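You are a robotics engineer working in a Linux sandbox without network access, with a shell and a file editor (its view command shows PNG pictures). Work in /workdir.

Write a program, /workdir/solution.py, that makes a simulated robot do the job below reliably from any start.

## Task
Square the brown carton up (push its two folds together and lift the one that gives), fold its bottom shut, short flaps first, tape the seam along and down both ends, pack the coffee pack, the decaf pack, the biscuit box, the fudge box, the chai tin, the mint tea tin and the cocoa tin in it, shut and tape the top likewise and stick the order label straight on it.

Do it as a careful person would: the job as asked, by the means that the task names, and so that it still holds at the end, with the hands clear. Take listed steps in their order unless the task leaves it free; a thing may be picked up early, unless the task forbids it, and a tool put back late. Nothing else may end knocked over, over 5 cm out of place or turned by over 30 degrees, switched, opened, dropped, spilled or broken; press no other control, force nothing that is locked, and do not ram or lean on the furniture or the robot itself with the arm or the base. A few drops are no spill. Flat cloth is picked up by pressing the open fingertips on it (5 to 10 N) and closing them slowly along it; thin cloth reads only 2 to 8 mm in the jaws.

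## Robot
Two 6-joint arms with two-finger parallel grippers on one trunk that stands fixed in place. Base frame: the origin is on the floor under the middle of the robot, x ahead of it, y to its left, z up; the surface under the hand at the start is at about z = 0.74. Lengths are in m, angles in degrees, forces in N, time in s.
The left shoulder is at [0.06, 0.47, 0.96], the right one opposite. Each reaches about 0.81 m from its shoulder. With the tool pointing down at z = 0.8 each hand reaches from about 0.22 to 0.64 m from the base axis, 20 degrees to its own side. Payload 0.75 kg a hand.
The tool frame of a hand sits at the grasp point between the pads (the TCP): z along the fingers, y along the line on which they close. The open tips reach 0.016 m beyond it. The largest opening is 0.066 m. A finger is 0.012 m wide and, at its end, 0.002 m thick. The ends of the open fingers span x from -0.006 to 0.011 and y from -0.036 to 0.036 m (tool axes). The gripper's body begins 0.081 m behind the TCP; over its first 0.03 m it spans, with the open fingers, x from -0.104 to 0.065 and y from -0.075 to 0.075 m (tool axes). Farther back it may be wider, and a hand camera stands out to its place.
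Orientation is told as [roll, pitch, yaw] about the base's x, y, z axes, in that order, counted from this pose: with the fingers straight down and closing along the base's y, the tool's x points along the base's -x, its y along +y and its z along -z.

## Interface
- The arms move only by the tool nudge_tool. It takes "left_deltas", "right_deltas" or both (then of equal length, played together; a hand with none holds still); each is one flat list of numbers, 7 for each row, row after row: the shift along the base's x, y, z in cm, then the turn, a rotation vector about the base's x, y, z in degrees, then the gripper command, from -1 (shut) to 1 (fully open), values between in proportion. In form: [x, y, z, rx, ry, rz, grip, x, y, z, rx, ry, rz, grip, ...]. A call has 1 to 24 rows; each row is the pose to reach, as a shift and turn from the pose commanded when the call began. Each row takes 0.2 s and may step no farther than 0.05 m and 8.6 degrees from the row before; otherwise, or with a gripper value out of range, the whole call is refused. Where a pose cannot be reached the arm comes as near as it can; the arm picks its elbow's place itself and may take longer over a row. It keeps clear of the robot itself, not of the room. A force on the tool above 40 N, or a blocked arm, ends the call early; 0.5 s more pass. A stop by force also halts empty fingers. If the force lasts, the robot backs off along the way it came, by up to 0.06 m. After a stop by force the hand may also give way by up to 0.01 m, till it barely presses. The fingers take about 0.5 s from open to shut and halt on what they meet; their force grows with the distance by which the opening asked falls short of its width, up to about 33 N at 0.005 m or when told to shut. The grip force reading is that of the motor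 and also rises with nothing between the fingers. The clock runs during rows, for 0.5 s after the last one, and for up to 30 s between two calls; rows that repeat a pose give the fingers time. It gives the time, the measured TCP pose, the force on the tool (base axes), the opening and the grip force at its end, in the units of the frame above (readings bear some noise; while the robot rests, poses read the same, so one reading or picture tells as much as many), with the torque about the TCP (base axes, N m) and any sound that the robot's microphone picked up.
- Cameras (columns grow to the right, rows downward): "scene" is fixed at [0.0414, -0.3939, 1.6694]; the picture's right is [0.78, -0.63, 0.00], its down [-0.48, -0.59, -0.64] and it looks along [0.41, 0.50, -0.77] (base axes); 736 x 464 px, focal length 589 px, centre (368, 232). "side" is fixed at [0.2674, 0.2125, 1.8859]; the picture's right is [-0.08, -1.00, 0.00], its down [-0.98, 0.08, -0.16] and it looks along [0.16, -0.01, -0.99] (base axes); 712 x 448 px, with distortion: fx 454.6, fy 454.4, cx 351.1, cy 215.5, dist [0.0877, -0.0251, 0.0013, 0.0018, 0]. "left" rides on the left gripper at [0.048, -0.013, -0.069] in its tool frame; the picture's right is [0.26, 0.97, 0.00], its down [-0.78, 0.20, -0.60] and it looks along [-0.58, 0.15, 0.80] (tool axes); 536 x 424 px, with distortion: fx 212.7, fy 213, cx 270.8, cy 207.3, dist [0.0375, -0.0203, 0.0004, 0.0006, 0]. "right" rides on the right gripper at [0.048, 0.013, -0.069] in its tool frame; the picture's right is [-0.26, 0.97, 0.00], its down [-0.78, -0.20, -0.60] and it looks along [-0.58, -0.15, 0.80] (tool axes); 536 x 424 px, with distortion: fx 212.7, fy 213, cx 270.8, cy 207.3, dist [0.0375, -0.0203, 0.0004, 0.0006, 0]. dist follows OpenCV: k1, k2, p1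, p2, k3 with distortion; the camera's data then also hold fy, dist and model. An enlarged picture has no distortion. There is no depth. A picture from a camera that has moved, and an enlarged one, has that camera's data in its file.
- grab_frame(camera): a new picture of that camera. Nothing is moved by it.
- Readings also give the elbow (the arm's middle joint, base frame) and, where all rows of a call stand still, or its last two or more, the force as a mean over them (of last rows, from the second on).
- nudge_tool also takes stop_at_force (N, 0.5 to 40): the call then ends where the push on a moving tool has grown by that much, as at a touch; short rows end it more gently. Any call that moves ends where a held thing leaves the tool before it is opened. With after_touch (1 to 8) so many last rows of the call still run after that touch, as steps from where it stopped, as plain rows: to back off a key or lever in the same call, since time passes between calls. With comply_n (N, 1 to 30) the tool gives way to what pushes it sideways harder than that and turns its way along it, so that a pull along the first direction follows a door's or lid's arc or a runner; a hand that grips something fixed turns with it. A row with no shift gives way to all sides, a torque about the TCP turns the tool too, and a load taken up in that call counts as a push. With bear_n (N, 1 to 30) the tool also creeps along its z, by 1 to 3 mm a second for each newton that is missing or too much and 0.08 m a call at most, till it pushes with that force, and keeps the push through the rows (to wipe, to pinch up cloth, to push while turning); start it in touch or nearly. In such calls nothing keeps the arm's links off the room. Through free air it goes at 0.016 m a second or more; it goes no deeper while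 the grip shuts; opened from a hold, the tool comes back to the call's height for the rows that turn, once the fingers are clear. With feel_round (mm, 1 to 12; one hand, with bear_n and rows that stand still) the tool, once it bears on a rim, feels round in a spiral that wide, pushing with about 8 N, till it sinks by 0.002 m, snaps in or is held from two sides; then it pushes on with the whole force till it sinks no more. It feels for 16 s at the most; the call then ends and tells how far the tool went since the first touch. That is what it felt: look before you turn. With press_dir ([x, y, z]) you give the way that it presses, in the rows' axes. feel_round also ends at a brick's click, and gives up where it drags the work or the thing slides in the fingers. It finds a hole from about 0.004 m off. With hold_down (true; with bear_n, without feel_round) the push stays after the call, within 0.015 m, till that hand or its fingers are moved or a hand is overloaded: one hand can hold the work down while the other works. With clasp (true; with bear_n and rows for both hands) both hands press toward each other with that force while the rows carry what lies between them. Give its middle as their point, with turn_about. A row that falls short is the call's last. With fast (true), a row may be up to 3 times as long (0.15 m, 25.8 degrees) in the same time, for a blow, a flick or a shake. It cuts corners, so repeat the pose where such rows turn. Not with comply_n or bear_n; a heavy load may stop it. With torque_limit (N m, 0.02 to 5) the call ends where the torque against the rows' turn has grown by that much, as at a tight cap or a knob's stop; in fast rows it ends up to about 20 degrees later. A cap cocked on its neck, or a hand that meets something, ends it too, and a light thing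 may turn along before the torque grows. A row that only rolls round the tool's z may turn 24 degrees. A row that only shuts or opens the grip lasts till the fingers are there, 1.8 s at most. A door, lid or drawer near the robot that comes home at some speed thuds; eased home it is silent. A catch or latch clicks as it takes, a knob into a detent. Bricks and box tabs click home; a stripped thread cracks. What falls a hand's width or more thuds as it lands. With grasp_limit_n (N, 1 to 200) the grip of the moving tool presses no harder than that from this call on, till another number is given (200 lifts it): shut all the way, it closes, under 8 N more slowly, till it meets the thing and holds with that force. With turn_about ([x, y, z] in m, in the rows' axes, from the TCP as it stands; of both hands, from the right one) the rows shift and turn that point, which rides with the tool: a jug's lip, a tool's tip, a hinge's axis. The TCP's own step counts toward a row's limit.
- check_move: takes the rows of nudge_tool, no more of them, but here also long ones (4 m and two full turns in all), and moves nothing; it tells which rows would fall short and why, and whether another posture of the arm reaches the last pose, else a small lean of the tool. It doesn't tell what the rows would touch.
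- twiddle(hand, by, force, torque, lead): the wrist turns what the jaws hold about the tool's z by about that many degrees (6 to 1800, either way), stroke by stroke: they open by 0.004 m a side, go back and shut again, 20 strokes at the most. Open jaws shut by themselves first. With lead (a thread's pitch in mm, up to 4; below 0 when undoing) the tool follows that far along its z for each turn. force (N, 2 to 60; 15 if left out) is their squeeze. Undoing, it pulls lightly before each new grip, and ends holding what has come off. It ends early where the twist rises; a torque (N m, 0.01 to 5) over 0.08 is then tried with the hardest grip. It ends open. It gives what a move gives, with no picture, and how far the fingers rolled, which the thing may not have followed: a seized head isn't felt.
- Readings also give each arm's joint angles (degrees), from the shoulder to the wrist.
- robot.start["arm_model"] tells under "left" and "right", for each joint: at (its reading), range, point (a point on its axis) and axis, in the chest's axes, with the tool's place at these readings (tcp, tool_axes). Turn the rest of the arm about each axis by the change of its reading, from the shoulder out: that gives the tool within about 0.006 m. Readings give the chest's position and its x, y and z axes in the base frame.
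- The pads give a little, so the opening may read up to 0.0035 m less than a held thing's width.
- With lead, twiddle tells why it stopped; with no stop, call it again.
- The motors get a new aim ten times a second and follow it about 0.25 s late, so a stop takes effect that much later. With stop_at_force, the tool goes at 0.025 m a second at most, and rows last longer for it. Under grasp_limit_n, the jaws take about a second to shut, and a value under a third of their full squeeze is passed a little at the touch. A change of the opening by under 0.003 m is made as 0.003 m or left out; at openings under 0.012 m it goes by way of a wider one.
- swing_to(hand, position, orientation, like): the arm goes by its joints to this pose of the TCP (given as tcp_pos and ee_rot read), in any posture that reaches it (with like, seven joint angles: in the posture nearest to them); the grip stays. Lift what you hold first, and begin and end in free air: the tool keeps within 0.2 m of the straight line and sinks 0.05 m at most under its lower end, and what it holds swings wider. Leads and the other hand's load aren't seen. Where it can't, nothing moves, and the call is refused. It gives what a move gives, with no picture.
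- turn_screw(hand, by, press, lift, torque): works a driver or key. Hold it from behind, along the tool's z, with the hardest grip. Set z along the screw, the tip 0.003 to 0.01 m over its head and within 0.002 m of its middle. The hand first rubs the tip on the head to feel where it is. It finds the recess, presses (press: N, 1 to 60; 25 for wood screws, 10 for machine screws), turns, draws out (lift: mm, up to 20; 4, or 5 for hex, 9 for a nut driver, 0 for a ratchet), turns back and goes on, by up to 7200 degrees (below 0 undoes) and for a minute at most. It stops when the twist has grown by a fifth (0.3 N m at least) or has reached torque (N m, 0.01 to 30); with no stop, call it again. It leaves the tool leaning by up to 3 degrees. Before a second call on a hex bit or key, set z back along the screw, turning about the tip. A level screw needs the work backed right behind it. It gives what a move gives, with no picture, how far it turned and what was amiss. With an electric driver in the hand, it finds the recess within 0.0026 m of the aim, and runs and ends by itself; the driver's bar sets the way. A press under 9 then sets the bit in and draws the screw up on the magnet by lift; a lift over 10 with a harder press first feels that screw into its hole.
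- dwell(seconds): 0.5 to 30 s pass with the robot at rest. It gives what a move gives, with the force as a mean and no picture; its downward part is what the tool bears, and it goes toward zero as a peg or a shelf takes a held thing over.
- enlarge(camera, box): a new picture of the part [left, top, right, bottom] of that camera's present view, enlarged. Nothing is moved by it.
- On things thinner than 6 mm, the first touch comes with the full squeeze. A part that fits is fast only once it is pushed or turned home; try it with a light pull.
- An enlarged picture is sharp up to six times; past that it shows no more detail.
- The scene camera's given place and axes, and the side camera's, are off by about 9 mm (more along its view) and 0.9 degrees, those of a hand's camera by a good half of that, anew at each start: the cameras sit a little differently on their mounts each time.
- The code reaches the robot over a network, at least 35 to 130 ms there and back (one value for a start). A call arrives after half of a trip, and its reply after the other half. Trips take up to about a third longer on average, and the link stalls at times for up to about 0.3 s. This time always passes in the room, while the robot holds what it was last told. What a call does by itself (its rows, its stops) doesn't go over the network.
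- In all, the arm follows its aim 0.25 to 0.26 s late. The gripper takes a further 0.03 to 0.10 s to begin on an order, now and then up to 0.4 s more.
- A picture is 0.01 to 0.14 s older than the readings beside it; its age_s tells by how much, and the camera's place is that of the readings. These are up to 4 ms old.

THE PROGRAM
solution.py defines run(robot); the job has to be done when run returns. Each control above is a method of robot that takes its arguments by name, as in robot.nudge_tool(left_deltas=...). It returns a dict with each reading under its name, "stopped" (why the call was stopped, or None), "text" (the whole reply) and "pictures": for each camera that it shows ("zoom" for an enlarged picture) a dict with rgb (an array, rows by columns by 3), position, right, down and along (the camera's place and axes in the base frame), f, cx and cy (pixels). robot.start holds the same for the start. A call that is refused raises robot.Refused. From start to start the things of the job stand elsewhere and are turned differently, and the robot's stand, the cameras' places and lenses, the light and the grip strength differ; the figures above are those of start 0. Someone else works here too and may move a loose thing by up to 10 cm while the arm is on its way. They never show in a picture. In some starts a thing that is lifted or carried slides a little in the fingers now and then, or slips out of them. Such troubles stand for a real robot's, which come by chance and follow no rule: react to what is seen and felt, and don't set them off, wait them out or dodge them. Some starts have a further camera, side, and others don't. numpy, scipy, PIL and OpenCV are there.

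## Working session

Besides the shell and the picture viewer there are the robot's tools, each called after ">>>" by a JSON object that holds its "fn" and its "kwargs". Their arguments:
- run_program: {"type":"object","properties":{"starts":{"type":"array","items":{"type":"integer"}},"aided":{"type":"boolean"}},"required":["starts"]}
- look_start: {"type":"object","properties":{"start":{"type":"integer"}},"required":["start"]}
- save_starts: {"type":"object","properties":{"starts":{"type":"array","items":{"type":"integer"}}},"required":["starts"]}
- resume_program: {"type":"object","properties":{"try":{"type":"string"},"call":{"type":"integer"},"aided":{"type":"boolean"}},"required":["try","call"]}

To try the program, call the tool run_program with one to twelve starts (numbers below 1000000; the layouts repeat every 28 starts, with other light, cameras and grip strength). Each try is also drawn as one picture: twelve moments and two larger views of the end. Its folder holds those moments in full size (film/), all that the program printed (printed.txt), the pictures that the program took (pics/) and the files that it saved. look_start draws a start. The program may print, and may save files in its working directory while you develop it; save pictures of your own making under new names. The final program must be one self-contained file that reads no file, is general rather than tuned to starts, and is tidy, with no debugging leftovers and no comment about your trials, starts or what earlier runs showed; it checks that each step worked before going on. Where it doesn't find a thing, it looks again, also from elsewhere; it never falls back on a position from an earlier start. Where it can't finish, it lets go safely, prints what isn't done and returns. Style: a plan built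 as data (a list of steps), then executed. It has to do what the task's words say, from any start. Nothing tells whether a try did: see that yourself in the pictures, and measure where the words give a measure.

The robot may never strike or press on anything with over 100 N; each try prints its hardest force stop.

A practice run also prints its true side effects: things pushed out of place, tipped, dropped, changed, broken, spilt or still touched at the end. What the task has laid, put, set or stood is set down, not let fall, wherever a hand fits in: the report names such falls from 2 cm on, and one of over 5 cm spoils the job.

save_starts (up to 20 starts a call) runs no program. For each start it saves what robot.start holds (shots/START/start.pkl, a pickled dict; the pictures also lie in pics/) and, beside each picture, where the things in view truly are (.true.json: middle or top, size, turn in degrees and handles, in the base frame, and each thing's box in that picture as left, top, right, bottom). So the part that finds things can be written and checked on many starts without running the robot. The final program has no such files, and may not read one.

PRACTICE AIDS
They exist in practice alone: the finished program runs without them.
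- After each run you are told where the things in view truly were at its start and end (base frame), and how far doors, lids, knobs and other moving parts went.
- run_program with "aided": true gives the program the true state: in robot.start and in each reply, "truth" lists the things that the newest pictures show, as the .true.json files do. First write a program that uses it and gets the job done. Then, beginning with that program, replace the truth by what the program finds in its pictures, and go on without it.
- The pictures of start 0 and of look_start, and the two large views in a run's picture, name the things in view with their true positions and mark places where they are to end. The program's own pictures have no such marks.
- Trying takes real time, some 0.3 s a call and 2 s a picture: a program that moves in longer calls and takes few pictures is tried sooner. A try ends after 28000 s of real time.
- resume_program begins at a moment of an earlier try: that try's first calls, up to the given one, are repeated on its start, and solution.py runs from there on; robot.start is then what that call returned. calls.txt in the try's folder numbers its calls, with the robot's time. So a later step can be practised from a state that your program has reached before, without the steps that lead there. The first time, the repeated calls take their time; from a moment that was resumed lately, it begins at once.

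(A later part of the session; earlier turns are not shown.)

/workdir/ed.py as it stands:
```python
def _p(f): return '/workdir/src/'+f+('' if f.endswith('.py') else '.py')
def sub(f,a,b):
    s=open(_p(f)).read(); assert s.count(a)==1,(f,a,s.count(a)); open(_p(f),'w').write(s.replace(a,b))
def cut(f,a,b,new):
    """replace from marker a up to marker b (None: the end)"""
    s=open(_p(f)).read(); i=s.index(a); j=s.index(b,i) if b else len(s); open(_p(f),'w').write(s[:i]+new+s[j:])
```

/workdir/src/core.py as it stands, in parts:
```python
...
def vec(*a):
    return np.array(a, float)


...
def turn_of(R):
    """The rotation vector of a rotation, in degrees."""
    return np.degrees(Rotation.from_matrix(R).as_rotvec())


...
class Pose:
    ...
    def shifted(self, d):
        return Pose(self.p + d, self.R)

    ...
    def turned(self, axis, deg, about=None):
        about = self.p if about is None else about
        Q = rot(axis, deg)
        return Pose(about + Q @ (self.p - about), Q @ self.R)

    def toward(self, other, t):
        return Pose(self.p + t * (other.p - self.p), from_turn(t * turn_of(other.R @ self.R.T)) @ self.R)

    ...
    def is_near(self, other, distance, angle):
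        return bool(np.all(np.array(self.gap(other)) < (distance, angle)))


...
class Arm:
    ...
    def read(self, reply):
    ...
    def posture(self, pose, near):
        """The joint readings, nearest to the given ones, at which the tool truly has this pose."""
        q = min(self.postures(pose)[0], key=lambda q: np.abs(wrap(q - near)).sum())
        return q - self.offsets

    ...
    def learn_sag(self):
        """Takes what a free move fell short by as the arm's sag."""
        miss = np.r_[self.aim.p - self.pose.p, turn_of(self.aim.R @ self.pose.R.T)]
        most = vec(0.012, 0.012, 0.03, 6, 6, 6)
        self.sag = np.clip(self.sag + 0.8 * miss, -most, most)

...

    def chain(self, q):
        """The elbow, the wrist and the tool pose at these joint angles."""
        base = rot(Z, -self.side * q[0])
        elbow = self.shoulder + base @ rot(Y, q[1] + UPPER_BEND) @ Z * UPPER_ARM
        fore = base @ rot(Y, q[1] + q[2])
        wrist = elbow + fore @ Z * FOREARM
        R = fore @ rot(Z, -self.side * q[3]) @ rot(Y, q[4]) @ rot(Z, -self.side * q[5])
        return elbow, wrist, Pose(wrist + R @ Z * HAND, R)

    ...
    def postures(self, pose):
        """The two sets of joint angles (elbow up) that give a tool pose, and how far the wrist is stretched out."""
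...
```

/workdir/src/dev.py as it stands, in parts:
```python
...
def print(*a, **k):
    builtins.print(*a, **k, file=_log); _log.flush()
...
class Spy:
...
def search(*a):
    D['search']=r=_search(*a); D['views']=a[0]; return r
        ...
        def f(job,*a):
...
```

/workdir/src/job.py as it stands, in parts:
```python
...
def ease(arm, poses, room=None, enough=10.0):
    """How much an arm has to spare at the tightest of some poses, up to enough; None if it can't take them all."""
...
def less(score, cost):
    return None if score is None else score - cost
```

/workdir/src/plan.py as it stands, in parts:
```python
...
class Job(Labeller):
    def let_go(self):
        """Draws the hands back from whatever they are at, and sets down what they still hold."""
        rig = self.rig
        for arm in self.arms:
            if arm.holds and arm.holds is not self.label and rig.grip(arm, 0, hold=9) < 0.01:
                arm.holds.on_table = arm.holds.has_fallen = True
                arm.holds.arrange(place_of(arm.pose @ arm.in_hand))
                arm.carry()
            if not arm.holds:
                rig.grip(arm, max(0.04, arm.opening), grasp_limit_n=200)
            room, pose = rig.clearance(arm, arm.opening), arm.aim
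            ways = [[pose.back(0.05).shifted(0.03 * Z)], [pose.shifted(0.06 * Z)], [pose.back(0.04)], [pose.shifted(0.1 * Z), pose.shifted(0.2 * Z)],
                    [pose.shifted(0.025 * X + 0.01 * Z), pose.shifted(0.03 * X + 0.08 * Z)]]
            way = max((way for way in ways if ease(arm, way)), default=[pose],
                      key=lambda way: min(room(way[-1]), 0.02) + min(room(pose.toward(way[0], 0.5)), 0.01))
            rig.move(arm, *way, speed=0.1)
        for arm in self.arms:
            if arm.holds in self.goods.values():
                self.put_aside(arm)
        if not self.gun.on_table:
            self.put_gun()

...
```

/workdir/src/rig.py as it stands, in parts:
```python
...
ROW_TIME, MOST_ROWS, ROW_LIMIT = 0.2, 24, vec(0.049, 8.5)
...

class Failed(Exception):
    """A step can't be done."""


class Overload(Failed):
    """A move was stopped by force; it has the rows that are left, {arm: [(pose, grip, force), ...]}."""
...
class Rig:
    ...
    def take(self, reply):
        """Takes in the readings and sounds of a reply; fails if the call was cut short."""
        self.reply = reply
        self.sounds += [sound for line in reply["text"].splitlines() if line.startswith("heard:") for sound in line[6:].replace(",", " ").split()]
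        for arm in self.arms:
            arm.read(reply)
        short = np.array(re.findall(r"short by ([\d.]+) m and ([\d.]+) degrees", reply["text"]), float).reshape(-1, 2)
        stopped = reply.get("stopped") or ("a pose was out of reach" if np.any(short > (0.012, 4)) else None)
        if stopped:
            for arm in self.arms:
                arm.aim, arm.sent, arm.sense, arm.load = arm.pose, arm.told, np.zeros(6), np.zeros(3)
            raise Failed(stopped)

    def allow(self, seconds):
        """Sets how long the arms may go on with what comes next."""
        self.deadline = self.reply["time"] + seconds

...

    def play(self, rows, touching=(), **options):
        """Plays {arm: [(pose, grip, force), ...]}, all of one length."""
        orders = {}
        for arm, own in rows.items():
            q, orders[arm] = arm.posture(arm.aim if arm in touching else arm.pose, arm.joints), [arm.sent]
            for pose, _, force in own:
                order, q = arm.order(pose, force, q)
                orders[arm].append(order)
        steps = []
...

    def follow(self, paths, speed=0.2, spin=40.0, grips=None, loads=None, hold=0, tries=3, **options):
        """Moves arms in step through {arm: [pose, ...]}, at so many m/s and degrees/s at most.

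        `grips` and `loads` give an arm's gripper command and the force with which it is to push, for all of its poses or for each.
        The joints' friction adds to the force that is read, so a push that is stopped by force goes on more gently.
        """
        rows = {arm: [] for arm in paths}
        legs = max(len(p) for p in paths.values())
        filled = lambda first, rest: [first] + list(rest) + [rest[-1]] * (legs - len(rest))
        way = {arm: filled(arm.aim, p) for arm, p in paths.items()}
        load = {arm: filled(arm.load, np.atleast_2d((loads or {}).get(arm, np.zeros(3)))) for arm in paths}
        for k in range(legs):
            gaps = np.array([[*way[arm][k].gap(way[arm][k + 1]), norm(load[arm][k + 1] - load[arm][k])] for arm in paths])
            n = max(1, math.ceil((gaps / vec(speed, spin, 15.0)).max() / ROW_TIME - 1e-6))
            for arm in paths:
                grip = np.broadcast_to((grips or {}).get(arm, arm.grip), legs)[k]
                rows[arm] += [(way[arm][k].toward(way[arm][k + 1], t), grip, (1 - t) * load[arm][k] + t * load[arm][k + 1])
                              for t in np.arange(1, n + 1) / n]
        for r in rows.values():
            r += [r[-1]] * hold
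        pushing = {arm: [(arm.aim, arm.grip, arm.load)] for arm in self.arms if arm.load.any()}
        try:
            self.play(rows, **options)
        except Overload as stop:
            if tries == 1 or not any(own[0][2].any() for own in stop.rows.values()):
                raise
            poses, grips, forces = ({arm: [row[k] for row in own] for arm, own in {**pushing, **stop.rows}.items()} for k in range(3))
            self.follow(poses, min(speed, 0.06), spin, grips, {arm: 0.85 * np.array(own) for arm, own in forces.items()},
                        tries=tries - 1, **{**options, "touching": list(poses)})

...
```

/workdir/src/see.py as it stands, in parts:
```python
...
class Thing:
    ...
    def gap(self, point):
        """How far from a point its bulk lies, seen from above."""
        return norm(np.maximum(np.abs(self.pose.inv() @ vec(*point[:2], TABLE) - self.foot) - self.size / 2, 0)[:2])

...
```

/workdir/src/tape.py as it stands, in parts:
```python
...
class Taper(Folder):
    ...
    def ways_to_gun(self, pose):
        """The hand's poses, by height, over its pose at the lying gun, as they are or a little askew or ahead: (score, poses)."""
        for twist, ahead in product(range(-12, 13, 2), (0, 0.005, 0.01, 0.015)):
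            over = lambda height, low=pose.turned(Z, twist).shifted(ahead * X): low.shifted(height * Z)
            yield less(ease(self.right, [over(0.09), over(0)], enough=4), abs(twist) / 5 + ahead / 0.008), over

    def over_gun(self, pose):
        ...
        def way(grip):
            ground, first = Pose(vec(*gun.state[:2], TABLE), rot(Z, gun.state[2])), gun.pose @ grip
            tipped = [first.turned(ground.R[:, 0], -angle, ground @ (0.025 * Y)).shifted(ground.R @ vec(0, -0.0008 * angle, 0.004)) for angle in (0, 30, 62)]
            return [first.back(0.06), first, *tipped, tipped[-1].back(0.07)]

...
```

```bash
cd /workdir; cat > /tmp/e.py <<'E'
from ed import *
sub('core','''    def chain(self, q):
''','''    def must_flip(self, pose):
        """Whether a joint would have to go round the other way to get from here to a pose."""
        return np.abs(self.postures(pose)[0][0] - self.joints).max() > 140

    def chain(self, q):
''')
sub('tape','''        for twist, ahead in product(range(-12, 13, 2), (0, 0.005, 0.01, 0.015)):
            over = lambda height, low=pose.turned(Z, twist).shifted(ahead * X): low.shifted(height * Z)
            yield less(ease(self.right, [over(0.09), over(0)], enough=4), abs(twist) / 5 + ahead / 0.008), over
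''','''        is_there = self.right.aim.is_near(pose, 0.12, 30)
        for twist, ahead in product(range(-12, 13, 2), (0, 0.005, 0.01, 0.015)):
            over = lambda height, low=pose.turned(Z, twist).shifted(ahead * X): low.shifted(height * Z)
            cost = abs(twist) / 5 + ahead / 0.008 + 10 * (is_there and self.right.must_flip(over(0)))
            yield less(ease(self.right, [over(0.09), over(0)], enough=4), cost), over
''')
sub('rig','''                arm.aim, arm.sent, arm.sense, arm.load = arm.pose, arm.told, np.zeros(6), np.zeros(3)
''','''                arm.aim, arm.sent, arm.sense, arm.load = arm.pose, arm.told, np.zeros(6), np.zeros(3)
                if not reply.get("stopped"):
                    arm.sag = np.zeros(6)  # it may have been learnt against a joint's end
''')
sub('plan','''if ease(arm, way)), default=[pose],''','''if ease(arm, way) and not arm.must_flip(way[0])), default=[pose],''')
E
./py /tmp/e.py; grep -n 'sag' src/*.py | cut -c1-170; sed -n 125,150p src/dev.py | cut -c1-240; sed -n '196,215p' runs/215_start92/calls.txt | tr '\n' ';'
```

```text
src/core.py:145:        self.sag, self.sense, self.load = np.zeros(6), np.zeros(6), np.zeros(3)
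src/core.py:191:        return Pose(order.p + self.sag[:3], from_turn(self.sag[3:]) @ order.R), q
src/core.py:193:    def learn_sag(self):
src/core.py:194:        """Takes what a free move fell short by as the arm's sag."""
src/core.py:197:        self.sag = np.clip(self.sag + 0.8 * miss, -most, most)
src/rig.py:41:                    arm.sag = np.zeros(6)  # it may have been learnt against a joint's end
src/rig.py:85:                arm.learn_sag()
    for f in sorted(glob.glob('/workdir/states/*.pkl'),key=os.path.getmtime):
        dt=t-float(f.split('_')[-1][:-4])
        if -25<dt<25:
            d=pickle.load(open(f,'rb')); e=sum(np.abs(s['joints']-a.joints).sum() for s,a in zip(d['arms'],job.arms))+0.02*abs(dt)
            if best is None or e<=best[0]+0.01: best=(e,d)
    print('resume',best and (round(best[0],2),best[1]['where']))
    d=best[1]; D['all']=d['truth'] or {}
    for o,s in zip([job,job.carton,*job.arms,*job.things],[d['job'],d['carton'],*d['arms'],*d['things']]): vars(o).update({k:unflat(v) for k,v in s.items() if o not in job.things or k in ('state','pose','on_table','has_fallen','stance')})
    for t in job.things: t.rest(t.stance)
    job.carton.arrange(job.carton.state)
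    for a in job.arms: a.read(job.rig.reply)
    for a,n in zip(job.arms,d.get('holds',[None,None])): a.carry(n and next(t for t in job.things if t.name==n),a.in_hand)
    if job.gun_home is None: job.gun_home=job.gun.state
    if d.get('held') is not None: job.held=HeldGun(job.gun,job.right); job.held.arrange(d['held'])
    return d['where']
def good_line(job,t):
    tr=D['truth'].get(t.name); T=job.carton.top; b=true_box(); T=T.shifted(b[0].p-job.carton.pose.p) if b else T
    return tr and 'at%s yaw %d tilt %d'%(ints(1000*(T.inv()@vec(*tr['centre']))),wrap(tr['yaw']-job.carton.state[2],t.period),tr['tilt'])
_search=search
def search(*a):
    D['search']=r=_search(*a); D['views']=a[0]; return r
wrapm(Packer,'sees_inside',lambda j,r,t:(print('   inside',r,'fit %.2f'%D['search'][1],good_line(j,t)),keep(D['views'],'packed')))
wrapm(Packer,'nudge',lambda j,r,t:print('   turned t=%.0f'%now(),ints(t.state*vec(1000,1000,1))),lambda j,t:print('   turn',t.name,ints(t.state*vec(1000,1000,1))))
wrapm(Packer,'lift',lambda j,a,t,c:print('   lifted %s t=%.0f %s g%s z%s o%.1f'%(t.name,now(),a.name,ints(1000*a.in_hand.inv().p),ints(100*a.in_hand.inv().R[:,2]),1000*a.opening)))
wrapm(Packer,'spare_place',lambda j,r,a,b:print('   spare place',a.holds.name,ints(a.holds.state*vec(1000,1000,1))))
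wrapm(Eyes,'set_down',lambda j,r,a,*b,**k:st('set down',a.name[0]))
196 343.3 s nudge_tool;197 343.4 s grab_frame;198 348.6 s nudge_tool;199 349.3 s nudge_tool;200 349.4 s grab_frame;201 350.4 s nudge_tool;202 350.5 s grab_frame;203 352.0 s nudge_tool;204 353.0 s nudge_tool;205 353.1 s grab_frame;206 353.2 s enlarge;207 354.8 s nudge_tool;208 356.2 s nudge_tool;209 356.9 s nudge_tool;210 358.4 s nudge_tool;211 359.8 s nudge_tool;212 360.5 s nudge_tool;213 361.9 s nudge_tool;214 363.3 s nudge_tool;215 364.1 s nudge_tool;
```

```bash
cd /workdir; cat > solution.py <<'E'
def run(robot):
    def show(tag, r):
        print(tag, r["right_tcp_pos"], r["right_ee_rot"], r["left_tcp_pos"], r["stopped"], [l[:260] for l in r["text"].split("\n") if "reach" in l or "command" in l])
    rows = lambda d, n: [v for k in range(1, n + 1) for v in [*(x * k / n for x in d), 1]]
    show("start", robot.start | {"stopped": None, "text": ""})
    show("out", robot.nudge_tool(right_deltas=rows((35, 0, 5, 0, 0, 0), 12), left_deltas=rows((0, 0, 2, 0, 0, 0), 12)))
    show("still", robot.nudge_tool(right_deltas=rows((0, 0, 0, 0, 0, 0), 2), left_deltas=rows((0, 0, 0, 0, 0, 0), 2)))
    show("back", robot.nudge_tool(right_deltas=rows((-5, 0, 0, 0, 0, 0), 4), left_deltas=rows((0, 0, 0, 0, 0, 0), 4)))
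    show("back", robot.nudge_tool(right_deltas=rows((-25, 0, 0, 0, 0, 0), 10), left_deltas=rows((0, 0, 0, 0, 0, 0), 10)))
    show("roll", robot.nudge_tool(right_deltas=rows((0, 0, 0, 0, 0, -150), 22)))
    show("still", robot.nudge_tool(right_deltas=rows((0, 0, 0, 0, 0, 0), 2)))
    show("unroll", robot.nudge_tool(right_deltas=rows((0, 0, 0, 0, 0, 16), 2)))
    show("roll", robot.nudge_tool(right_deltas=rows((0, 0, 0, 0, 0, 170), 22)))
    show("roll", robot.nudge_tool(right_deltas=rows((0, 0, 0, 0, 0, 170), 22)))
    show("roll", robot.nudge_tool(right_deltas=rows((0, 0, 0, 0, 0, 60), 22)))
    show("still", robot.nudge_tool(right_deltas=rows((0, 0, 0, 0, 0, 0), 2)))
    show("unroll", robot.nudge_tool(right_deltas=rows((0, 0, 0, 0, 0, -16), 2)))
E
```

```text
(no output)
```

>>> {"fn": "run_program", "kwargs": {"starts": [0], "aided": true}}

```text
start 0: the program ran to its end; ended at 25 s after 12 calls; force stops 0; side effects: none; picture: runs/216_start0/film.png
truly, at the start (base frame, m): brown carton middle [0.45, 0.115, 0.742], turned -90.0 degrees; coffee pack middle [0.34, 0.4, 0.757], turned 113.0 degrees; brown carton inside top [0.405, 0.115, 0.828], turned -90.0 degrees; decaf pack middle [0.501, 0.296, 0.757], turned -92.0 degrees; biscuit box middle [0.618, 0.315, 0.755], turned -50.0 degrees; fudge box middle [0.638, 0.139, 0.754], turned 56.0 degrees; chai tin middle [0.518, 0.513, 0.758], turned -165.0 degrees; mint tea tin middle [0.341, 0.506, 0.758], turned -32.0 degrees; cocoa tin middle [0.457, 0.405, 0.758], turned -176.0 degrees; order label middle [0.695, -0.27, 0.815], turned -90.0 degrees; brown carton back bottom flap middle [0.356, -0.055, 0.752], turned to 0.0 degrees (shut 90.0, open 0.0); brown carton front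 bottom flap middle [0.356, 0.115, 0.742], turned to 0.0 degrees (shut 90.0, open 0.0); brown carton left bottom flap middle [0.36, 0.15, 0.749], turned to 0.0 degrees (shut 90.0, open 0.0); brown carton back wall middle [0.45, -0.055, 0.752], turned to 178.0 degrees (shut 90.0, open 0.0); brown carton left wall middle [0.45, 0.15, 0.749], turned to 2.0 degrees (shut 90.0, open 0.0); brown carton right wall middle [0.45, -0.09, 0.745], turned to 2.0 degrees (shut 90.0, open 0.0)
truly, at the end (base frame, m): brown carton middle [0.45, 0.115, 0.742], turned -90.0 degrees; coffee pack middle [0.34, 0.4, 0.757], turned 113.0 degrees; brown carton inside top [0.405, 0.115, 0.828], turned -90.0 degrees; decaf pack middle [0.501, 0.296, 0.757], turned -92.0 degrees; biscuit box middle [0.618, 0.315, 0.755], turned -50.0 degrees; fudge box middle [0.638, 0.139, 0.754], turned 56.0 degrees; chai tin middle [0.518, 0.513, 0.758], turned -165.0 degrees; mint tea tin middle [0.341, 0.506, 0.758], turned -32.0 degrees; cocoa tin middle [0.457, 0.405, 0.758], turned -176.0 degrees; order label middle [0.695, -0.27, 0.815], turned -90.0 degrees; brown carton left bottom flap middle [0.36, 0.15, 0.749], turned to 0.0 degrees (shut 90.0, open 0.0); brown carton left wall middle [0.45, 0.15, 0.749], turned to 2.0 degrees (shut 90.0, open 0.0); brown carton front bottom flap middle [0.356, 0.115, 0.742], turned to 0.0 degrees (shut 90.0, open 0.0); brown carton left top flap middle [0.54, 0.15, 0.749], turned to 0.0 degrees (shut 90.0, open 0.0); brown carton back bottom flap middle [0.356, -0.055, 0.752], turned to 0.0 degrees (shut 90.0, open 0.0); brown carton front top flap middle [0.544, 0.115, 0.742], turned to 0.0 degrees (shut 90.0, open 0.0)
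truly, parts that move: brown carton back bottom flap turns from 90 (shut) to 0 (open) degrees: 0 at the start, 0 to 0 on the way, 0 at the end; brown carton front bottom flap turns from 90 (shut) to 0 (open) degrees: 0 at the start, 0 to 0 on the way, 0 at the end; brown carton left bottom flap turns from 90 (shut) to 0 (open) degrees: 0 at the start, 0 to 0 on the way, 0 at the end; brown carton back wall turns from 90 (shut) to 0 (open) degrees: 178 at the start, 178 to 178 on the way, 178 at the end; brown carton left wall turns from 90 (shut) to 0 (open) degrees: 2 at the start, 2 to 2 on the way, 2 at the end; brown carton right wall turns from 90 (shut) to 0 (open) degrees: 2 at the start, 2 to 2 on the way, 2 at the end; brown carton left top flap turns from 90 (shut) to 0 (open) degrees: 0 at the start, 0 to 0 on the way, 0 at the end; brown carton front top flap turns from 90 (shut) to 0 (open) degrees: 0 at the start, 0 to 0 on the way, 0 at the end
start [0.2854, 0.0338, 0.9481] [-0.9, 0.5, 0.2] [0.3576, 0.3431, 1.0049] None []
out [0.3312, 0.0313, 0.9546] [-0.7, 0.6, -0.2] [0.3572, 0.3431, 1.0049] None ['right hand out of reach, approached as far as the arm can: row 2 (row 2: the arm is stretched; short by 0.015 m and 0.0 degrees)']
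still [0.3309, 0.0323, 0.9562] [-0.4, 0.4, 0.0] [0.3571, 0.3431, 1.0051] None []
back [0.2797, 0.0332, 0.9439] [-1.7, 1.0, 0.4] [0.3572, 0.3431, 1.0053] None []
back [0.0282, 0.0323, 0.9486] [-1.7, 0.0, 0.5] [0.3572, 0.343, 1.0056] None []
roll [0.0297, 0.0315, 0.9512] [0.1, -2.0, -80.4] [0.3572, 0.343, 1.0058] None ['right hand out of reach, approached as far as the arm can: row 13 (row 13: joint 6 at its end (1 is at the shoulder); short by 0.001 m and 7.0 degrees)']
still [0.0297, 0.0315, 0.9514] [0.1, -2.0, -80.4] [0.3572, 0.3431, 1.0058] None []
unroll [0.0292, 0.032, 0.9515] [-0.4, -1.7, -66.0] [0.3572, 0.3431, 1.0059] None []
roll [0.0292, 0.0311, 0.9515] [0.7, 1.8, 104.2] [0.3571, 0.3432, 1.0061] None []
roll [0.0309, 0.0328, 0.953] [0.4, -1.5, -91.3] [0.3572, 0.3433, 1.0062] None ['right hand out of reach, approached as far as the arm can: row 22 (row 22: joint 6 at its end (1 is at the shoulder); short by 0.001 m and 5.0 degrees)']
roll [0.0269, 0.032, 0.9528] [1.0, -1.6, -90.7] [0.3572, 0.3433, 1.0062] None ['right hand out of reach, approached as far as the arm can: row 2 (row 2: joint 6 at its end (1 is at the shoulder); short by 0.002 m and 5.0 degrees)']
still [0.0269, 0.0318, 0.953] [0.9, -1.6, -90.5] [0.3572, 0.3433, 1.0063] None []
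unroll [0.0272, 0.0312, 0.9532] [1.5, -1.5, -106.3] [0.3572, 0.3433, 1.0063] None []
```

```bash
cd /workdir; grep -h 'out of reach, app' runs/*/log.txt | sed 's/.*>> t=[0-9.]* //; s/hand out of reach, approached as far as the arm can//; s/(1 is at the shoulder)//' | cut -c1-130 | sort | uniq -c | sort -rn | head -30; grep -l 'out of reach, app' runs/{19,20,21}*/log.txt | tr '\n' ' '
```

```text
      3 left : row 1 (row 1: the arm would meet the robot's body; short by 0.037 m and 0.0 degrees)
      3 left : row 1 (row 1: the arm would meet the robot's body; short by 0.031 m and 0.0 degrees)
      2 right : row 1 (row 1: the arm would meet the robot's body; short by 0.015 m and 0.0 degrees)
      2 right : row 1 (row 1: joint 4 at its end ; short by 0.006 m and 6.0 degrees)
      2 left : row 12 (row 12: joint 2 at its end ; short by 0.028 m and 3.0 degrees)
      2 left : row 1 (row 1: the arm would meet the robot's body; short by 0.038 m and 0.0 degrees)
      2 left : row 1 (row 1: the arm would meet the robot's body; short by 0.03 m and 0.0 degrees)
      2 left : row 1 (row 1: the arm would meet the robot's body; short by 0.029 m and 0.0 degrees)
      2 left : row 1 (row 1: the arm would meet the robot's body; short by 0.009 m and 0.0 degrees)
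      1 right : row 8 (row 8: joint 2 at its end ; short by 0.004 m and 1.0 degrees)
      1 right : row 6 (row 6: the arm is stretched; short by 0.005 m and 7.0 degrees)
      1 right : row 5 (row 5: the arm would meet the robot's body; short by 0.013 m and 0.0 degrees) / stopped in row 5 (right 
      1 right : row 5 (row 5: joint 6 at its end ; short by 0.019 m and 1.0 degrees)
      1 right : row 4 (row 4: the arm would meet the robot's body; short by 0.018 m and 6.0 degrees)
      1 right : row 3 (row 3: joint 6 at its end ; short by 0.009 m and 4.0 degrees)
      1 right : row 24 (row 24: joint 4 at its end ; short by 0.017 m and 4.0 degrees)
      1 right : row 23 (row 23: joint 4 at its end ; short by 0.026 m and 6.0 degrees)
      1 right : row 2 (row 2: joint 4 at its end ; short by 0.011 m and 8.0 degrees)
      1 right : row 18 (row 18: the arm can't take that pose from this posture; short by 0.007 m and 1.0 degrees)
      1 right : row 16 (row 16: the arm would meet the robot's body; short by 0.004 m and 2.0 degrees)
      1 right : row 14 (row 14: joint 2 at its end ; short by 0.022 m and 2.0 degrees)
      1 right : row 10 (row 10: joint 4 at its end ; short by 0.009 m and 3.0 degrees)
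      1 right : row 1 (row 1: the arm would meet the robot's body; short by 0.036 m and 1.0 degrees)
      1 right : row 1 (row 1: the arm would meet the robot's body; short by 0.018 m and 0.0 degrees)
      1 right : row 1 (row 1: the arm would meet the robot's body; short by 0.017 m and 0.0 degrees)
      1 right : row 1 (row 1: the arm would meet the robot's body; short by 0.006 m and 0.0 degrees)
      1 right : row 1 (row 1: the arm can't take that pose from this posture; short by 0.034 m and 6.0 degrees)
      1 right : row 1 (row 1: the arm can't take that pose from this posture; short by 0.0 m and 3.0 degrees)
      1 right : row 1 (row 1: joint 4 at its end ; short by 0.023 m and 5.0 degrees)
      1 right : row 1 (row 1: joint 4 at its end ; short by 0.007 m and 2.0 degrees)
runs/192_start18/log.txt runs/204_start25/log.txt runs/206_start24/log.txt runs/215_start92/log.txt 
```

```bash
cd /workdir; for r in 192_start18 204_start25 206_start24; do echo == $r; grep -B2 -A3 'out of reach, app' runs/$r/log.txt | sed 's/hand out of reach, approached as far as the arm can//; s/(1 is at the shoulder)//' | cut -c1-170 | head -14; done; grep -n 'rig.wait\|\.wait(\|\.take(' src/*.py | cut -c1-120
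```

```text
== 192_start18
   pick_out True q0.56 tape(-14,-7,7)T70
   confirm True q0.56 tape(-14,-7,7)T70
  >> t=1508.9 right : row 5 (row 5: the arm would meet the robot's body; short by 0.013 m and 0.0 degrees) / stopped in row 5 (right 
see that the gun is back in its place: stopped in row 5 (right hand): the force on the tool passed its limit at 40 N (the readings are from after the stop); the commanded
STAGE False
   gun t=1509 true ('(208,-413,786)', 91, 78) est (213,-412,786) 110 True home (406,-480,10)
== 204_start25
STEP 2.0 free_folds  t=75.7
   handy (492,-135,-5) -> (466,-95,-5) (4,35,-16)
  >> t=81.2 left : row 15 (row 15: joint 2 at its end ; short by 0.033 m and 2.0 degrees)
   FAILED t=81.2 | l p(492,-8,834) e(0,0,0) r0.0 F(-5,4,1) o65.9 | r p(472,-324,843) e(0,0,0) r0.0 F(1,-1,3) o65.9
    est (485,-219,747) y-5 sh2 U(0,0,0,0) | err(3,0,-1) 0.4 up(10,-1,0) phi2 
square the carton up: a pose was out of reach
--
STEP 2.0 free_folds  t=92.3
   handy (494,-134,-5) -> (468,-94,-5) (3,35,-16)
  >> t=96.8 left : row 10 (row 10: joint 2 at its end ; short by 0.027 m and 2.0 degrees)
   FAILED t=96.8 | l p(480,-25,851) e(0,0,0) r0.0 F(-4,3,2) o65.9 | r p(474,-374,889) e(0,0,0) r0.0 F(1,0,1) o65.9
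    est (487,-218,746) y-5 sh-2 U(0,0,0,0) | err(4,1,-1) 0.0 up(10,-1,0) phi2 
square the carton up: a pose was out of reach
--
== 206_start24
   watch t=894 m0.94 q0.92 n4 est (386,-47,793) y-64 sh87 U(71,38,79,0) | err(-4,2,1) 0.7 up(0,0,10) phi88 fT=38 lT=88 rT=84
STEP 17.0 shift -18 t=894.0
  >> t=907.2 right : row 1 (row 1: the arm can't take that pose from this posture; short by 0.0 m and 3.0 degrees)
   watch t=914 m0.96 q0.94 n4 est (398,-53,793) y-25 sh87 U(72,38,85,0) | err(-4,4,1) 0.5 up(0,0,10) phi88 fT=38 lT=88 rT=84
   watch t=932 m0.96 q0.94 n4 est (396,-55,793) y-22 sh87 U(73,38,84,0) | err(-4,4,1) 0.4 up(0,0,10) phi88 fT=38 lT=88 rT=84
STEP 17.1 fold_long  t=931.6
src/fold.py:168:        rig.wait(8)
src/fold.py:262:        rig.wait(8)
src/fold.py:289:        rig.wait(4)
src/rig.py:52:        self.take(self.robot.dwell(seconds=seconds))
src/rig.py:76:                self.take(self.robot.nudge_tool(**args))
```

```bash
cd /workdir; cat > solution.py <<'E'
def run(robot):
    def show(tag, r):
        print(tag, r["time"], r["right_tcp_pos"], r["right_ee_rot"], r["right_joint angles"][6], r["left_tcp_pos"][2], [l[50:260] for l in r["text"].split("\n") if "reach" in l or "command" in l])
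        return r
    rows = lambda d, n: [v for k in range(1, n + 1) for v in [*(x * k / n for x in d), 1]]
    r = show("in", robot.nudge_tool(right_deltas=rows((0, -10, 0, 0, 0, -70), 12)))
    r = show("in", robot.nudge_tool(right_deltas=rows((0, 0, 0, 0, 0, r["right_joint angles"][6] - 171), 12)))
    for most in (5, 7):
        way = [v for k in range(1, 21) for v in (0, 0, 0.3 * k, 0, 0, -most * min(k, 20 - k) / 10, 1)]
        show("graze %d" % most, robot.nudge_tool(right_deltas=way, left_deltas=rows((0, 0, 6, 0, 0, 0), 20)))
    show("on", robot.nudge_tool(right_deltas=rows((0, 0, -6, 0, 0, -12), 24), left_deltas=rows((0, 0, -6, 0, 0, 0), 24)))
    show("on", robot.nudge_tool(right_deltas=rows((0, 0, -6, 0, 0, -12), 24), left_deltas=rows((0, 0, -6, 0, 0, 0), 24)))
    show("out", robot.nudge_tool(right_deltas=rows((20, 0, 0, 0, 0, 20), 24)))
    show("out", robot.nudge_tool(right_deltas=rows((2.4, 0, 0, 0, 0, 0), 24), left_deltas=rows((0, 0, 6, 0, 0, 0), 24)))
E
```

```text
(no output)
```

>>> {"fn": "resume_program", "kwargs": {"try": "216_start0", "call": 0, "aided": true}}

```text
refused: call: 1 to 12 in that try
```

>>> {"fn": "run_program", "kwargs": {"starts": [0], "aided": true}}

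```text
start 0: the program ran to its end; ended at 21 s after 8 calls; force stops 0; side effects: none; picture: runs/217_start0/film.png
truly, at the start (base frame, m): brown carton middle [0.45, 0.115, 0.742], turned -90.0 degrees; coffee pack middle [0.34, 0.4, 0.757], turned 113.0 degrees; brown carton inside top [0.405, 0.115, 0.828], turned -90.0 degrees; decaf pack middle [0.501, 0.296, 0.757], turned -92.0 degrees; biscuit box middle [0.618, 0.315, 0.755], turned -50.0 degrees; fudge box middle [0.638, 0.139, 0.754], turned 56.0 degrees; chai tin middle [0.518, 0.513, 0.758], turned -165.0 degrees; mint tea tin middle [0.341, 0.506, 0.758], turned -32.0 degrees; cocoa tin middle [0.457, 0.405, 0.758], turned -176.0 degrees; order label middle [0.695, -0.27, 0.815], turned -90.0 degrees; brown carton back bottom flap middle [0.356, -0.055, 0.752], turned to 0.0 degrees (shut 90.0, open 0.0); brown carton front bottom flap middle [0.356, 0.115, 0.742], turned to 0.0 degrees (shut 90.0, open 0.0); brown carton left bottom flap middle [0.36, 0.15, 0.749], turned to 0.0 degrees (shut 90.0, open 0.0); brown carton back wall middle [0.45, -0.055, 0.752], turned to 178.0 degrees (shut 90.0, open 0.0); brown carton left wall middle [0.45, 0.15, 0.749], turned to 2.0 degrees (shut 90.0, open 0.0); brown carton right wall middle [0.45, -0.09, 0.745], turned to 2.0 degrees (shut 90.0, open 0.0)
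truly, at the end (base frame, m): brown carton middle [0.45, 0.115, 0.742], turned -90.0 degrees; coffee pack middle [0.34, 0.4, 0.757], turned 113.0 degrees; brown carton inside top [0.405, 0.115, 0.828], turned -90.0 degrees; decaf pack middle [0.501, 0.296, 0.757], turned -92.0 degrees; biscuit box middle [0.618, 0.315, 0.755], turned -50.0 degrees; fudge box middle [0.638, 0.139, 0.754], turned 56.0 degrees; chai tin middle [0.518, 0.513, 0.758], turned -165.0 degrees; mint tea tin middle [0.341, 0.506, 0.758], turned -32.0 degrees; cocoa tin middle [0.457, 0.405, 0.758], turned -176.0 degrees; order label middle [0.695, -0.27, 0.815], turned -90.0 degrees; brown carton back wall middle [0.45, -0.055, 0.752], turned to 178.0 degrees (shut 90.0, open 0.0); brown carton back bottom flap middle [0.356, -0.055, 0.752], turned to 0.0 degrees (shut 90.0, open 0.0); brown carton back top flap middle [0.544, -0.055, 0.752], turned to 0.0 degrees (shut 90.0, open 0.0); brown carton front bottom flap middle [0.356, 0.115, 0.742], turned to 0.0 degrees (shut 90.0, open 0.0); brown carton left wall middle [0.45, 0.15, 0.749], turned to 2.0 degrees (shut 90.0, open 0.0); red tape gun middle [0.464, -0.326, 0.769], turned 10.0 degrees
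truly, parts that move: brown carton back bottom flap turns from 90 (shut) to 0 (open) degrees: 0 at the start, 0 to 0 on the way, 0 at the end; brown carton front bottom flap turns from 90 (shut) to 0 (open) degrees: 0 at the start, 0 to 0 on the way, 0 at the end; brown carton left bottom flap turns from 90 (shut) to 0 (open) degrees: 0 at the start, 0 to 0 on the way, 0 at the end; brown carton back wall turns from 90 (shut) to 0 (open) degrees: 178 at the start, 178 to 178 on the way, 178 at the end; brown carton left wall turns from 90 (shut) to 0 (open) degrees: 2 at the start, 2 to 2 on the way, 2 at the end; brown carton right wall turns from 90 (shut) to 0 (open) degrees: 2 at the start, 2 to 2 on the way, 2 at the end; brown carton back top flap turns from 90 (shut) to 0 (open) degrees: 0 at the start, 0 to 0 on the way, 0 at the end
in 3.0 [0.2849, -0.0649, 0.9454] [-1.2, -1.5, -69.4] 130.5 1.0048 []
in 6.0 [0.2862, -0.0667, 0.9449] [0.1, -2.1, -110.1] 171.1 1.0048 []
graze 5 10.7 [0.2864, -0.0666, 0.9999] [0.0, -2.5, -110.6] 171.4 1.0602 []
graze 7 12.9 [0.2867, -0.0654, 1.0256] [0.1, -2.0, -113.2] 173.9 1.085 ['arm can: row 8 (row 8: joint 6 at its end (1 is at the shoulder); short by 0.004 m and 1.0 degrees)']
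on 14.1 [0.2894, -0.0654, 1.0226] [-0.1, -1.7, -113.5] 173.9 1.08 ['arm can: row 3 (row 3: joint 6 at its end (1 is at the shoulder); short by 0.003 m and 1.0 degrees)']
on 15.4 [0.2911, -0.0664, 1.0196] [-0.3, -1.6, -113.8] 173.9 1.0718 ['arm can: row 3 (row 3: joint 6 at its end (1 is at the shoulder); short by 0.004 m and 1.0 degrees)']
out 19.4 [0.4239, -0.0684, 1.023] [-0.7, -0.9, -102.2] 150.0 1.0707 ['arm can: row 17 (row 17: the arm is stretched; short by 0.01 m and 1.0 degrees)']
out 21.0 [0.4262, -0.0705, 1.022] [-0.7, -0.9, -102.1] 149.6 1.0821 ['arm can: row 5 (row 5: the arm is stretched; short by 0.003 m and 0.0 degrees)']
```

```bash
cd /workdir; cat > /tmp/e.py <<'E'
from ed import *
cut('rig','''        short = np.array(re.findall(''','''    def allow(''','''        if reply.get("stopped"):
            for arm in self.arms:
                arm.aim, arm.sent, arm.sense, arm.load = arm.pose, arm.told, np.zeros(6), np.zeros(3)
            raise Failed(reply["stopped"])

''')
sub('rig','fails if the call was cut short.','fails if the call was stopped.')
cut('rig','''    def play(self''','''    def follow(''','''    def steps_for(self, rows, touching):
        """Turns {arm: [(pose, grip, force), ...]} into steps that the robot takes: (the row's number, {arm: the pose to command})."""
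        orders, steps = {}, []
        for arm, own in rows.items():
            q, orders[arm] = arm.posture(arm.aim if arm in touching else arm.pose, arm.joints), [arm.sent]
            for pose, _, force in own:
                order, q = arm.order(pose, force, q)
                orders[arm].append(order)
        for k in range(len(own)):
            n = math.ceil(max((np.array(o[k].gap(o[k + 1])) / ROW_LIMIT).max() for o in orders.values()) + 1e-9)
            steps += [(k, {arm: o[k].toward(o[k + 1], (i + 1) / n) for arm, o in orders.items()}) for i in range(n)]
        return steps

    def play(self, rows, touching=(), **options):
        """Plays {arm: [(pose, grip, force), ...]}, all of one length. A call ends at a step that falls short; if by little, the next goes on."""
        def note(k, orders):
            for arm, own in rows.items():
                arm.sent, (arm.aim, arm.grip, arm.load) = orders[arm], own[k]

        steps, lost = self.steps_for(rows, touching), np.zeros(2)
        while steps:
            batch, deltas = steps[:math.ceil(len(steps) / math.ceil(len(steps) / MOST_ROWS))], {}
            for (arm, own), (k, orders) in product(rows.items(), batch):
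                numbers = *(100 * (orders[arm].p - arm.sent.p)), *turn_of(orders[arm].R @ arm.sent.R.T), own[k][1]
                deltas.setdefault(arm.name + "_deltas", []).extend(map(float, numbers))
            note(*batch[-1])
            try:
                self.take(self.robot.nudge_tool(**deltas, **options))
            except Failed as stop:
                row = re.search(r"row (\\d+).*force on the tool", str(stop))
                if not row:
                    raise
                k = batch[max(int(row[1]) - 2, 0)][0]
                raise Overload(str(stop), {arm: own[k:] for arm, own in rows.items()})
            short = {arm: vec(*found.groups()) for arm in rows if (found := re.search(arm.name + FELL_SHORT, self.reply["text"]))}
            played = int(min((row for row, _, _ in short.values()), default=len(batch)))
            note(*batch[played - 1])
            steps, lost = steps[played:], lost + sum(by[1:] for by in short.values())
            if np.any(lost > (0.012, 4)):
                for arm in short:
                    arm.aim, arm.sent, arm.sag, arm.load = arm.pose, arm.told, np.zeros(6), np.zeros(3)
                raise Failed("a pose was out of reach")
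        for arm in rows:
            if arm not in touching:
                arm.learn_sag()

''')
sub('rig','''

class Failed(Exception):''','''FELL_SHORT = r" hand out of reach.*?row (\\d+).*?short by ([\\d.]+) m and ([\\d.]+) degrees"


class Failed(Exception):''')
s=open('/workdir/src/rig.py').read().replace("float)FELL_SHORT","float)\nFELL_SHORT"); open('/workdir/src/rig.py','w').write(s)
E
./py /tmp/e.py; sed -n 1,10p src/rig.py; sed -n 30,42p src/rig.py; cat > t42.py <<'E'
from off import *
import re as _re
for t in ["right hand out of reach, approached as far as the arm can: row 8 (row 8: joint 6 at its end (1 is at the shoulder); short by 0.004 m and 1.0 degrees)","left hand out of reach, approached as far as the arm can: row 1 (row 1: the arm can't take that pose from this posture; short by 0.0 m and 3.0 degrees)"]:
    print([vec(*f.groups()) for n in ('left','right') if (f:=_re.search(n+FELL_SHORT,t))])
E
./py t42.py; python3 --version; grep -n 'Rig.play\|Rig,.play' src/dev.py opts_full.py | cut -c1-200
```

```text
# ---------------------------------------------------------------- moving

ROW_TIME, MOST_ROWS, ROW_LIMIT = 0.2, 24, vec(0.049, 8.5)
JOINT_SWEEP = vec(1, 1, 1, 0.6, 0.6, 0.55)  # how much each joint moves the hand, by comparison
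EASY_RANGE = np.array([[-90, 110], [-60, 62], [50, 160], [-165, 165], [15, 118], [-168, 168]], float)
FELL_SHORT = r" hand out of reach.*?row (\d+).*?short by ([\d.]+) m and ([\d.]+) degrees"


class Failed(Exception):
    """A step can't be done."""
    def take(self, reply):
        """Takes in the readings and sounds of a reply; fails if the call was stopped."""
        self.reply = reply
        self.sounds += [sound for line in reply["text"].splitlines() if line.startswith("heard:") for sound in line[6:].replace(",", " ").split()]
        for arm in self.arms:
            arm.read(reply)
        if reply.get("stopped"):
            for arm in self.arms:
                arm.aim, arm.sent, arm.sense, arm.load = arm.pose, arm.told, np.zeros(6), np.zeros(3)
            raise Failed(reply["stopped"])

    def allow(self, seconds):
        """Sets how long the arms may go on with what comes next."""
[array([8.   , 0.004, 1.   ])]
[array([1., 0., 3.])]
Python 3.13.15
src/dev.py:158:_play=Rig.play
src/dev.py:168:Rig.play=_play2
src/dev.py:206:_play5=Rig.play
src/dev.py:213:Rig.play=_play6
```

```bash
cd /workdir; ls; cat build.sh; cat opts_full.py; cat src/opts.py; wc -l src/*
```

```text
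__pycache__
brief.sh
build.sh
cal
calib1.py
dry.py
ed.py
extra.py
guns.pkl
lay.pkl
lay.py
lg.sh
logs.sh
mont.py
odd.sh
off.py
old
opts_full.py
peek.py
pics
py
runs
shots
show.sh
solution.py
src
start0
states
t1.py
t10.py
t11.py
t12.py
t13.py
t14.py
t15.py
t16.py
t17.py
t18.py
t19.py
t2.py
t20.py
t21.py
t22.py
t23.py
t24.py
t25.py
t26.py
t27.py
t28.py
t3.py
t30.py
t31.py
t4.py
t40.py
t41.py
t42.py
t5.py
t6.py
t7.py
t8.py
t9.py
tools.py
truecal.pkl
u1.py
u10.py
u11.py
u12.py
u13.py
u14.py
u15.py
u16.py
u17.py
u18.py
u2.py
u3.py
u4.py
u5.py
u6.py
u7.py
u8.py
u9.py
uv.py
v
#!/bin/bash
# build.sh [final] : concatenates the sources into solution.py
cd /workdir; F="core see calib rig job fold tape pack label plan"; [ "$1" != final ] && F="$F dev opts"
for f in $F; do [ -f src/$f.py ] && { cat src/$f.py; echo; echo; }; done | sed -e :a -e '/^\n*$/{$d;N;ba' -e '}' > solution.py; python3 -m py_compile solution.py
STOP=None; MOST_FAILS=6; D["verbose"]=0
def _turn_line(self,r,*a,**k):
    job=D['job']
    if D.get('step')==(7,0) and k.get('touching') and len(k['touching'])==2:
        self.robot.grab_frame('scene'); T=dict(D['truth']); b=true_box(T)
        if not b or D.get('rolled') or max(a.aim.p[2] for a in self.arms)>0.94:
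            views=[self.look(a) for a in self.arms]; T.update(merged(2)); b=true_box(T); D['truth']=T; keep(views,'turn')
        if b:
            z=job.carton.pose.R.T@b[0].R[:,2]
            print('   turn t=%.1f angle %.0f low %.0f'%(now(),math.degrees(math.atan2(z[0],-z[2]))%360,1000*(b[0].p[2]-TABLE)),*['%s%s'%(a.name[0],ints(1000*(b[0].inv()@(a.pose@vec(0.0025,0,0.016))))) for a in self.arms])
wrapm(Rig,'follow',_turn_line)
wrapm(Folder,'tilt_between',lambda j,r,v,l:print('   turn t=%.1f seen %d'%(now(),180+r)))
wrapm(Labeller,'size_up_label',lambda j,r:print('   sized q%.2f'%D['q'],thing_line(j.label),'z%.0f'%(1000*(j.label.pose.p[2]-TABLE))))
wrapm(Labeller,'take_label',lambda j,r:st('took label','r'))
wrapm(Folder,'handy_place',lambda j,r:print('   handy',ints(j.carton.state[:3]*vec(1000,1000,1)),'->',ints(r[:3]*vec(1000,1000,1)),ints(j.spare_at_folds())))
wrapm(Taper,'drag_gun',lambda j,r:print('   dragged t=%.0f'%now(),ints(j.gun.state*vec(1000,1000,1)),thing_line(j.gun)),lambda j:print('   drag from',ints(j.gun.state*vec(1000,1000,1))))
def _inside(j,tag):
    T={}
    for c in ('left','right'): j.rig.robot.grab_frame(c); T.update(D['truth'])
    D['truth']=T; print('   '+tag,*['%s %s'%(n[:4],good_line(j,t)) for n,t in j.goods.items() if not t.on_table and good_line(j,t)])
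wrapm(Packer,'make_way',lambda j,r,n:abs(SLOTS[n][1])<0.03 and _inside(j,'parted'))
wrapm(Packer,'lower',lambda j,r,a,n,ab,low:st('lowered %s aside%s'%(n[:4],ints(1000*j.carton.top.R.T@(r.p-low.p))),a.name[0]))
STOP=None; MOST_FAILS=6; D["verbose"]=0
def _turn_line(self,r,*a,**k):
    job=D['job']
    if D.get('step')==(7,0) and k.get('touching') and len(k['touching'])==2:
        self.robot.grab_frame('scene'); T=dict(D['truth']); b=true_box(T)
        if not b or D.get('rolled') or max(a.aim.p[2] for a in self.arms)>0.94:
            views=[self.look(a) for a in self.arms]; T.update(merged(2)); b=true_box(T); D['truth']=T; keep(views,'turn')
        if b:
            z=job.carton.pose.R.T@b[0].R[:,2]
            print('   turn t=%.1f angle %.0f low %.0f'%(now(),math.degrees(math.atan2(z[0],-z[2]))%360,1000*(b[0].p[2]-TABLE)),*['%s%s'%(a.name[0],ints(1000*(b[0].inv()@(a.pose@vec(0.0025,0,0.016))))) for a in self.arms])
wrapm(Rig,'follow',_turn_line)
wrapm(Folder,'tilt_between',lambda j,r,v,l:print('   turn t=%.1f seen %d'%(now(),180+r)))
wrapm(Labeller,'size_up_label',lambda j,r:print('   sized q%.2f'%D['q'],thing_line(j.label),'z%.0f'%(1000*(j.label.pose.p[2]-TABLE))))
wrapm(Labeller,'take_label',lambda j,r:st('took label','r'))
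wrapm(Folder,'handy_place',lambda j,r:print('   handy',ints(j.carton.state[:3]*vec(1000,1000,1)),'->',ints(r[:3]*vec(1000,1000,1)),ints(j.spare_at_folds())))
wrapm(Taper,'drag_gun',lambda j,r:print('   dragged t=%.0f'%now(),ints(j.gun.state*vec(1000,1000,1)),thing_line(j.gun)),lambda j:print('   drag from',ints(j.gun.state*vec(1000,1000,1))))
def _inside(j,tag):
    T={}
    for c in ('left','right'): j.rig.robot.grab_frame(c); T.update(D['truth'])
    D['truth']=T; print('   '+tag,*['%s %s'%(n[:4],good_line(j,t)) for n,t in j.goods.items() if not t.on_table and good_line(j,t)])
wrapm(Packer,'make_way',lambda j,r,n:abs(SLOTS[n][1])<0.03 and _inside(j,'parted'))
wrapm(Packer,'lower',lambda j,r,a,n,ab,low:st('lowered %s aside%s'%(n[:4],ints(1000*j.carton.top.R.T@(r.p-low.p))),a.name[0]))
    85 src/calib.py
   258 src/core.py
   213 src/dev.py
   389 src/fold.py
   236 src/job.py
   103 src/label.py
    22 src/opts.py
   304 src/pack.py
    92 src/plan.py
   244 src/rig.py
   478 src/see.py
   245 src/tape.py
  2669 total
```

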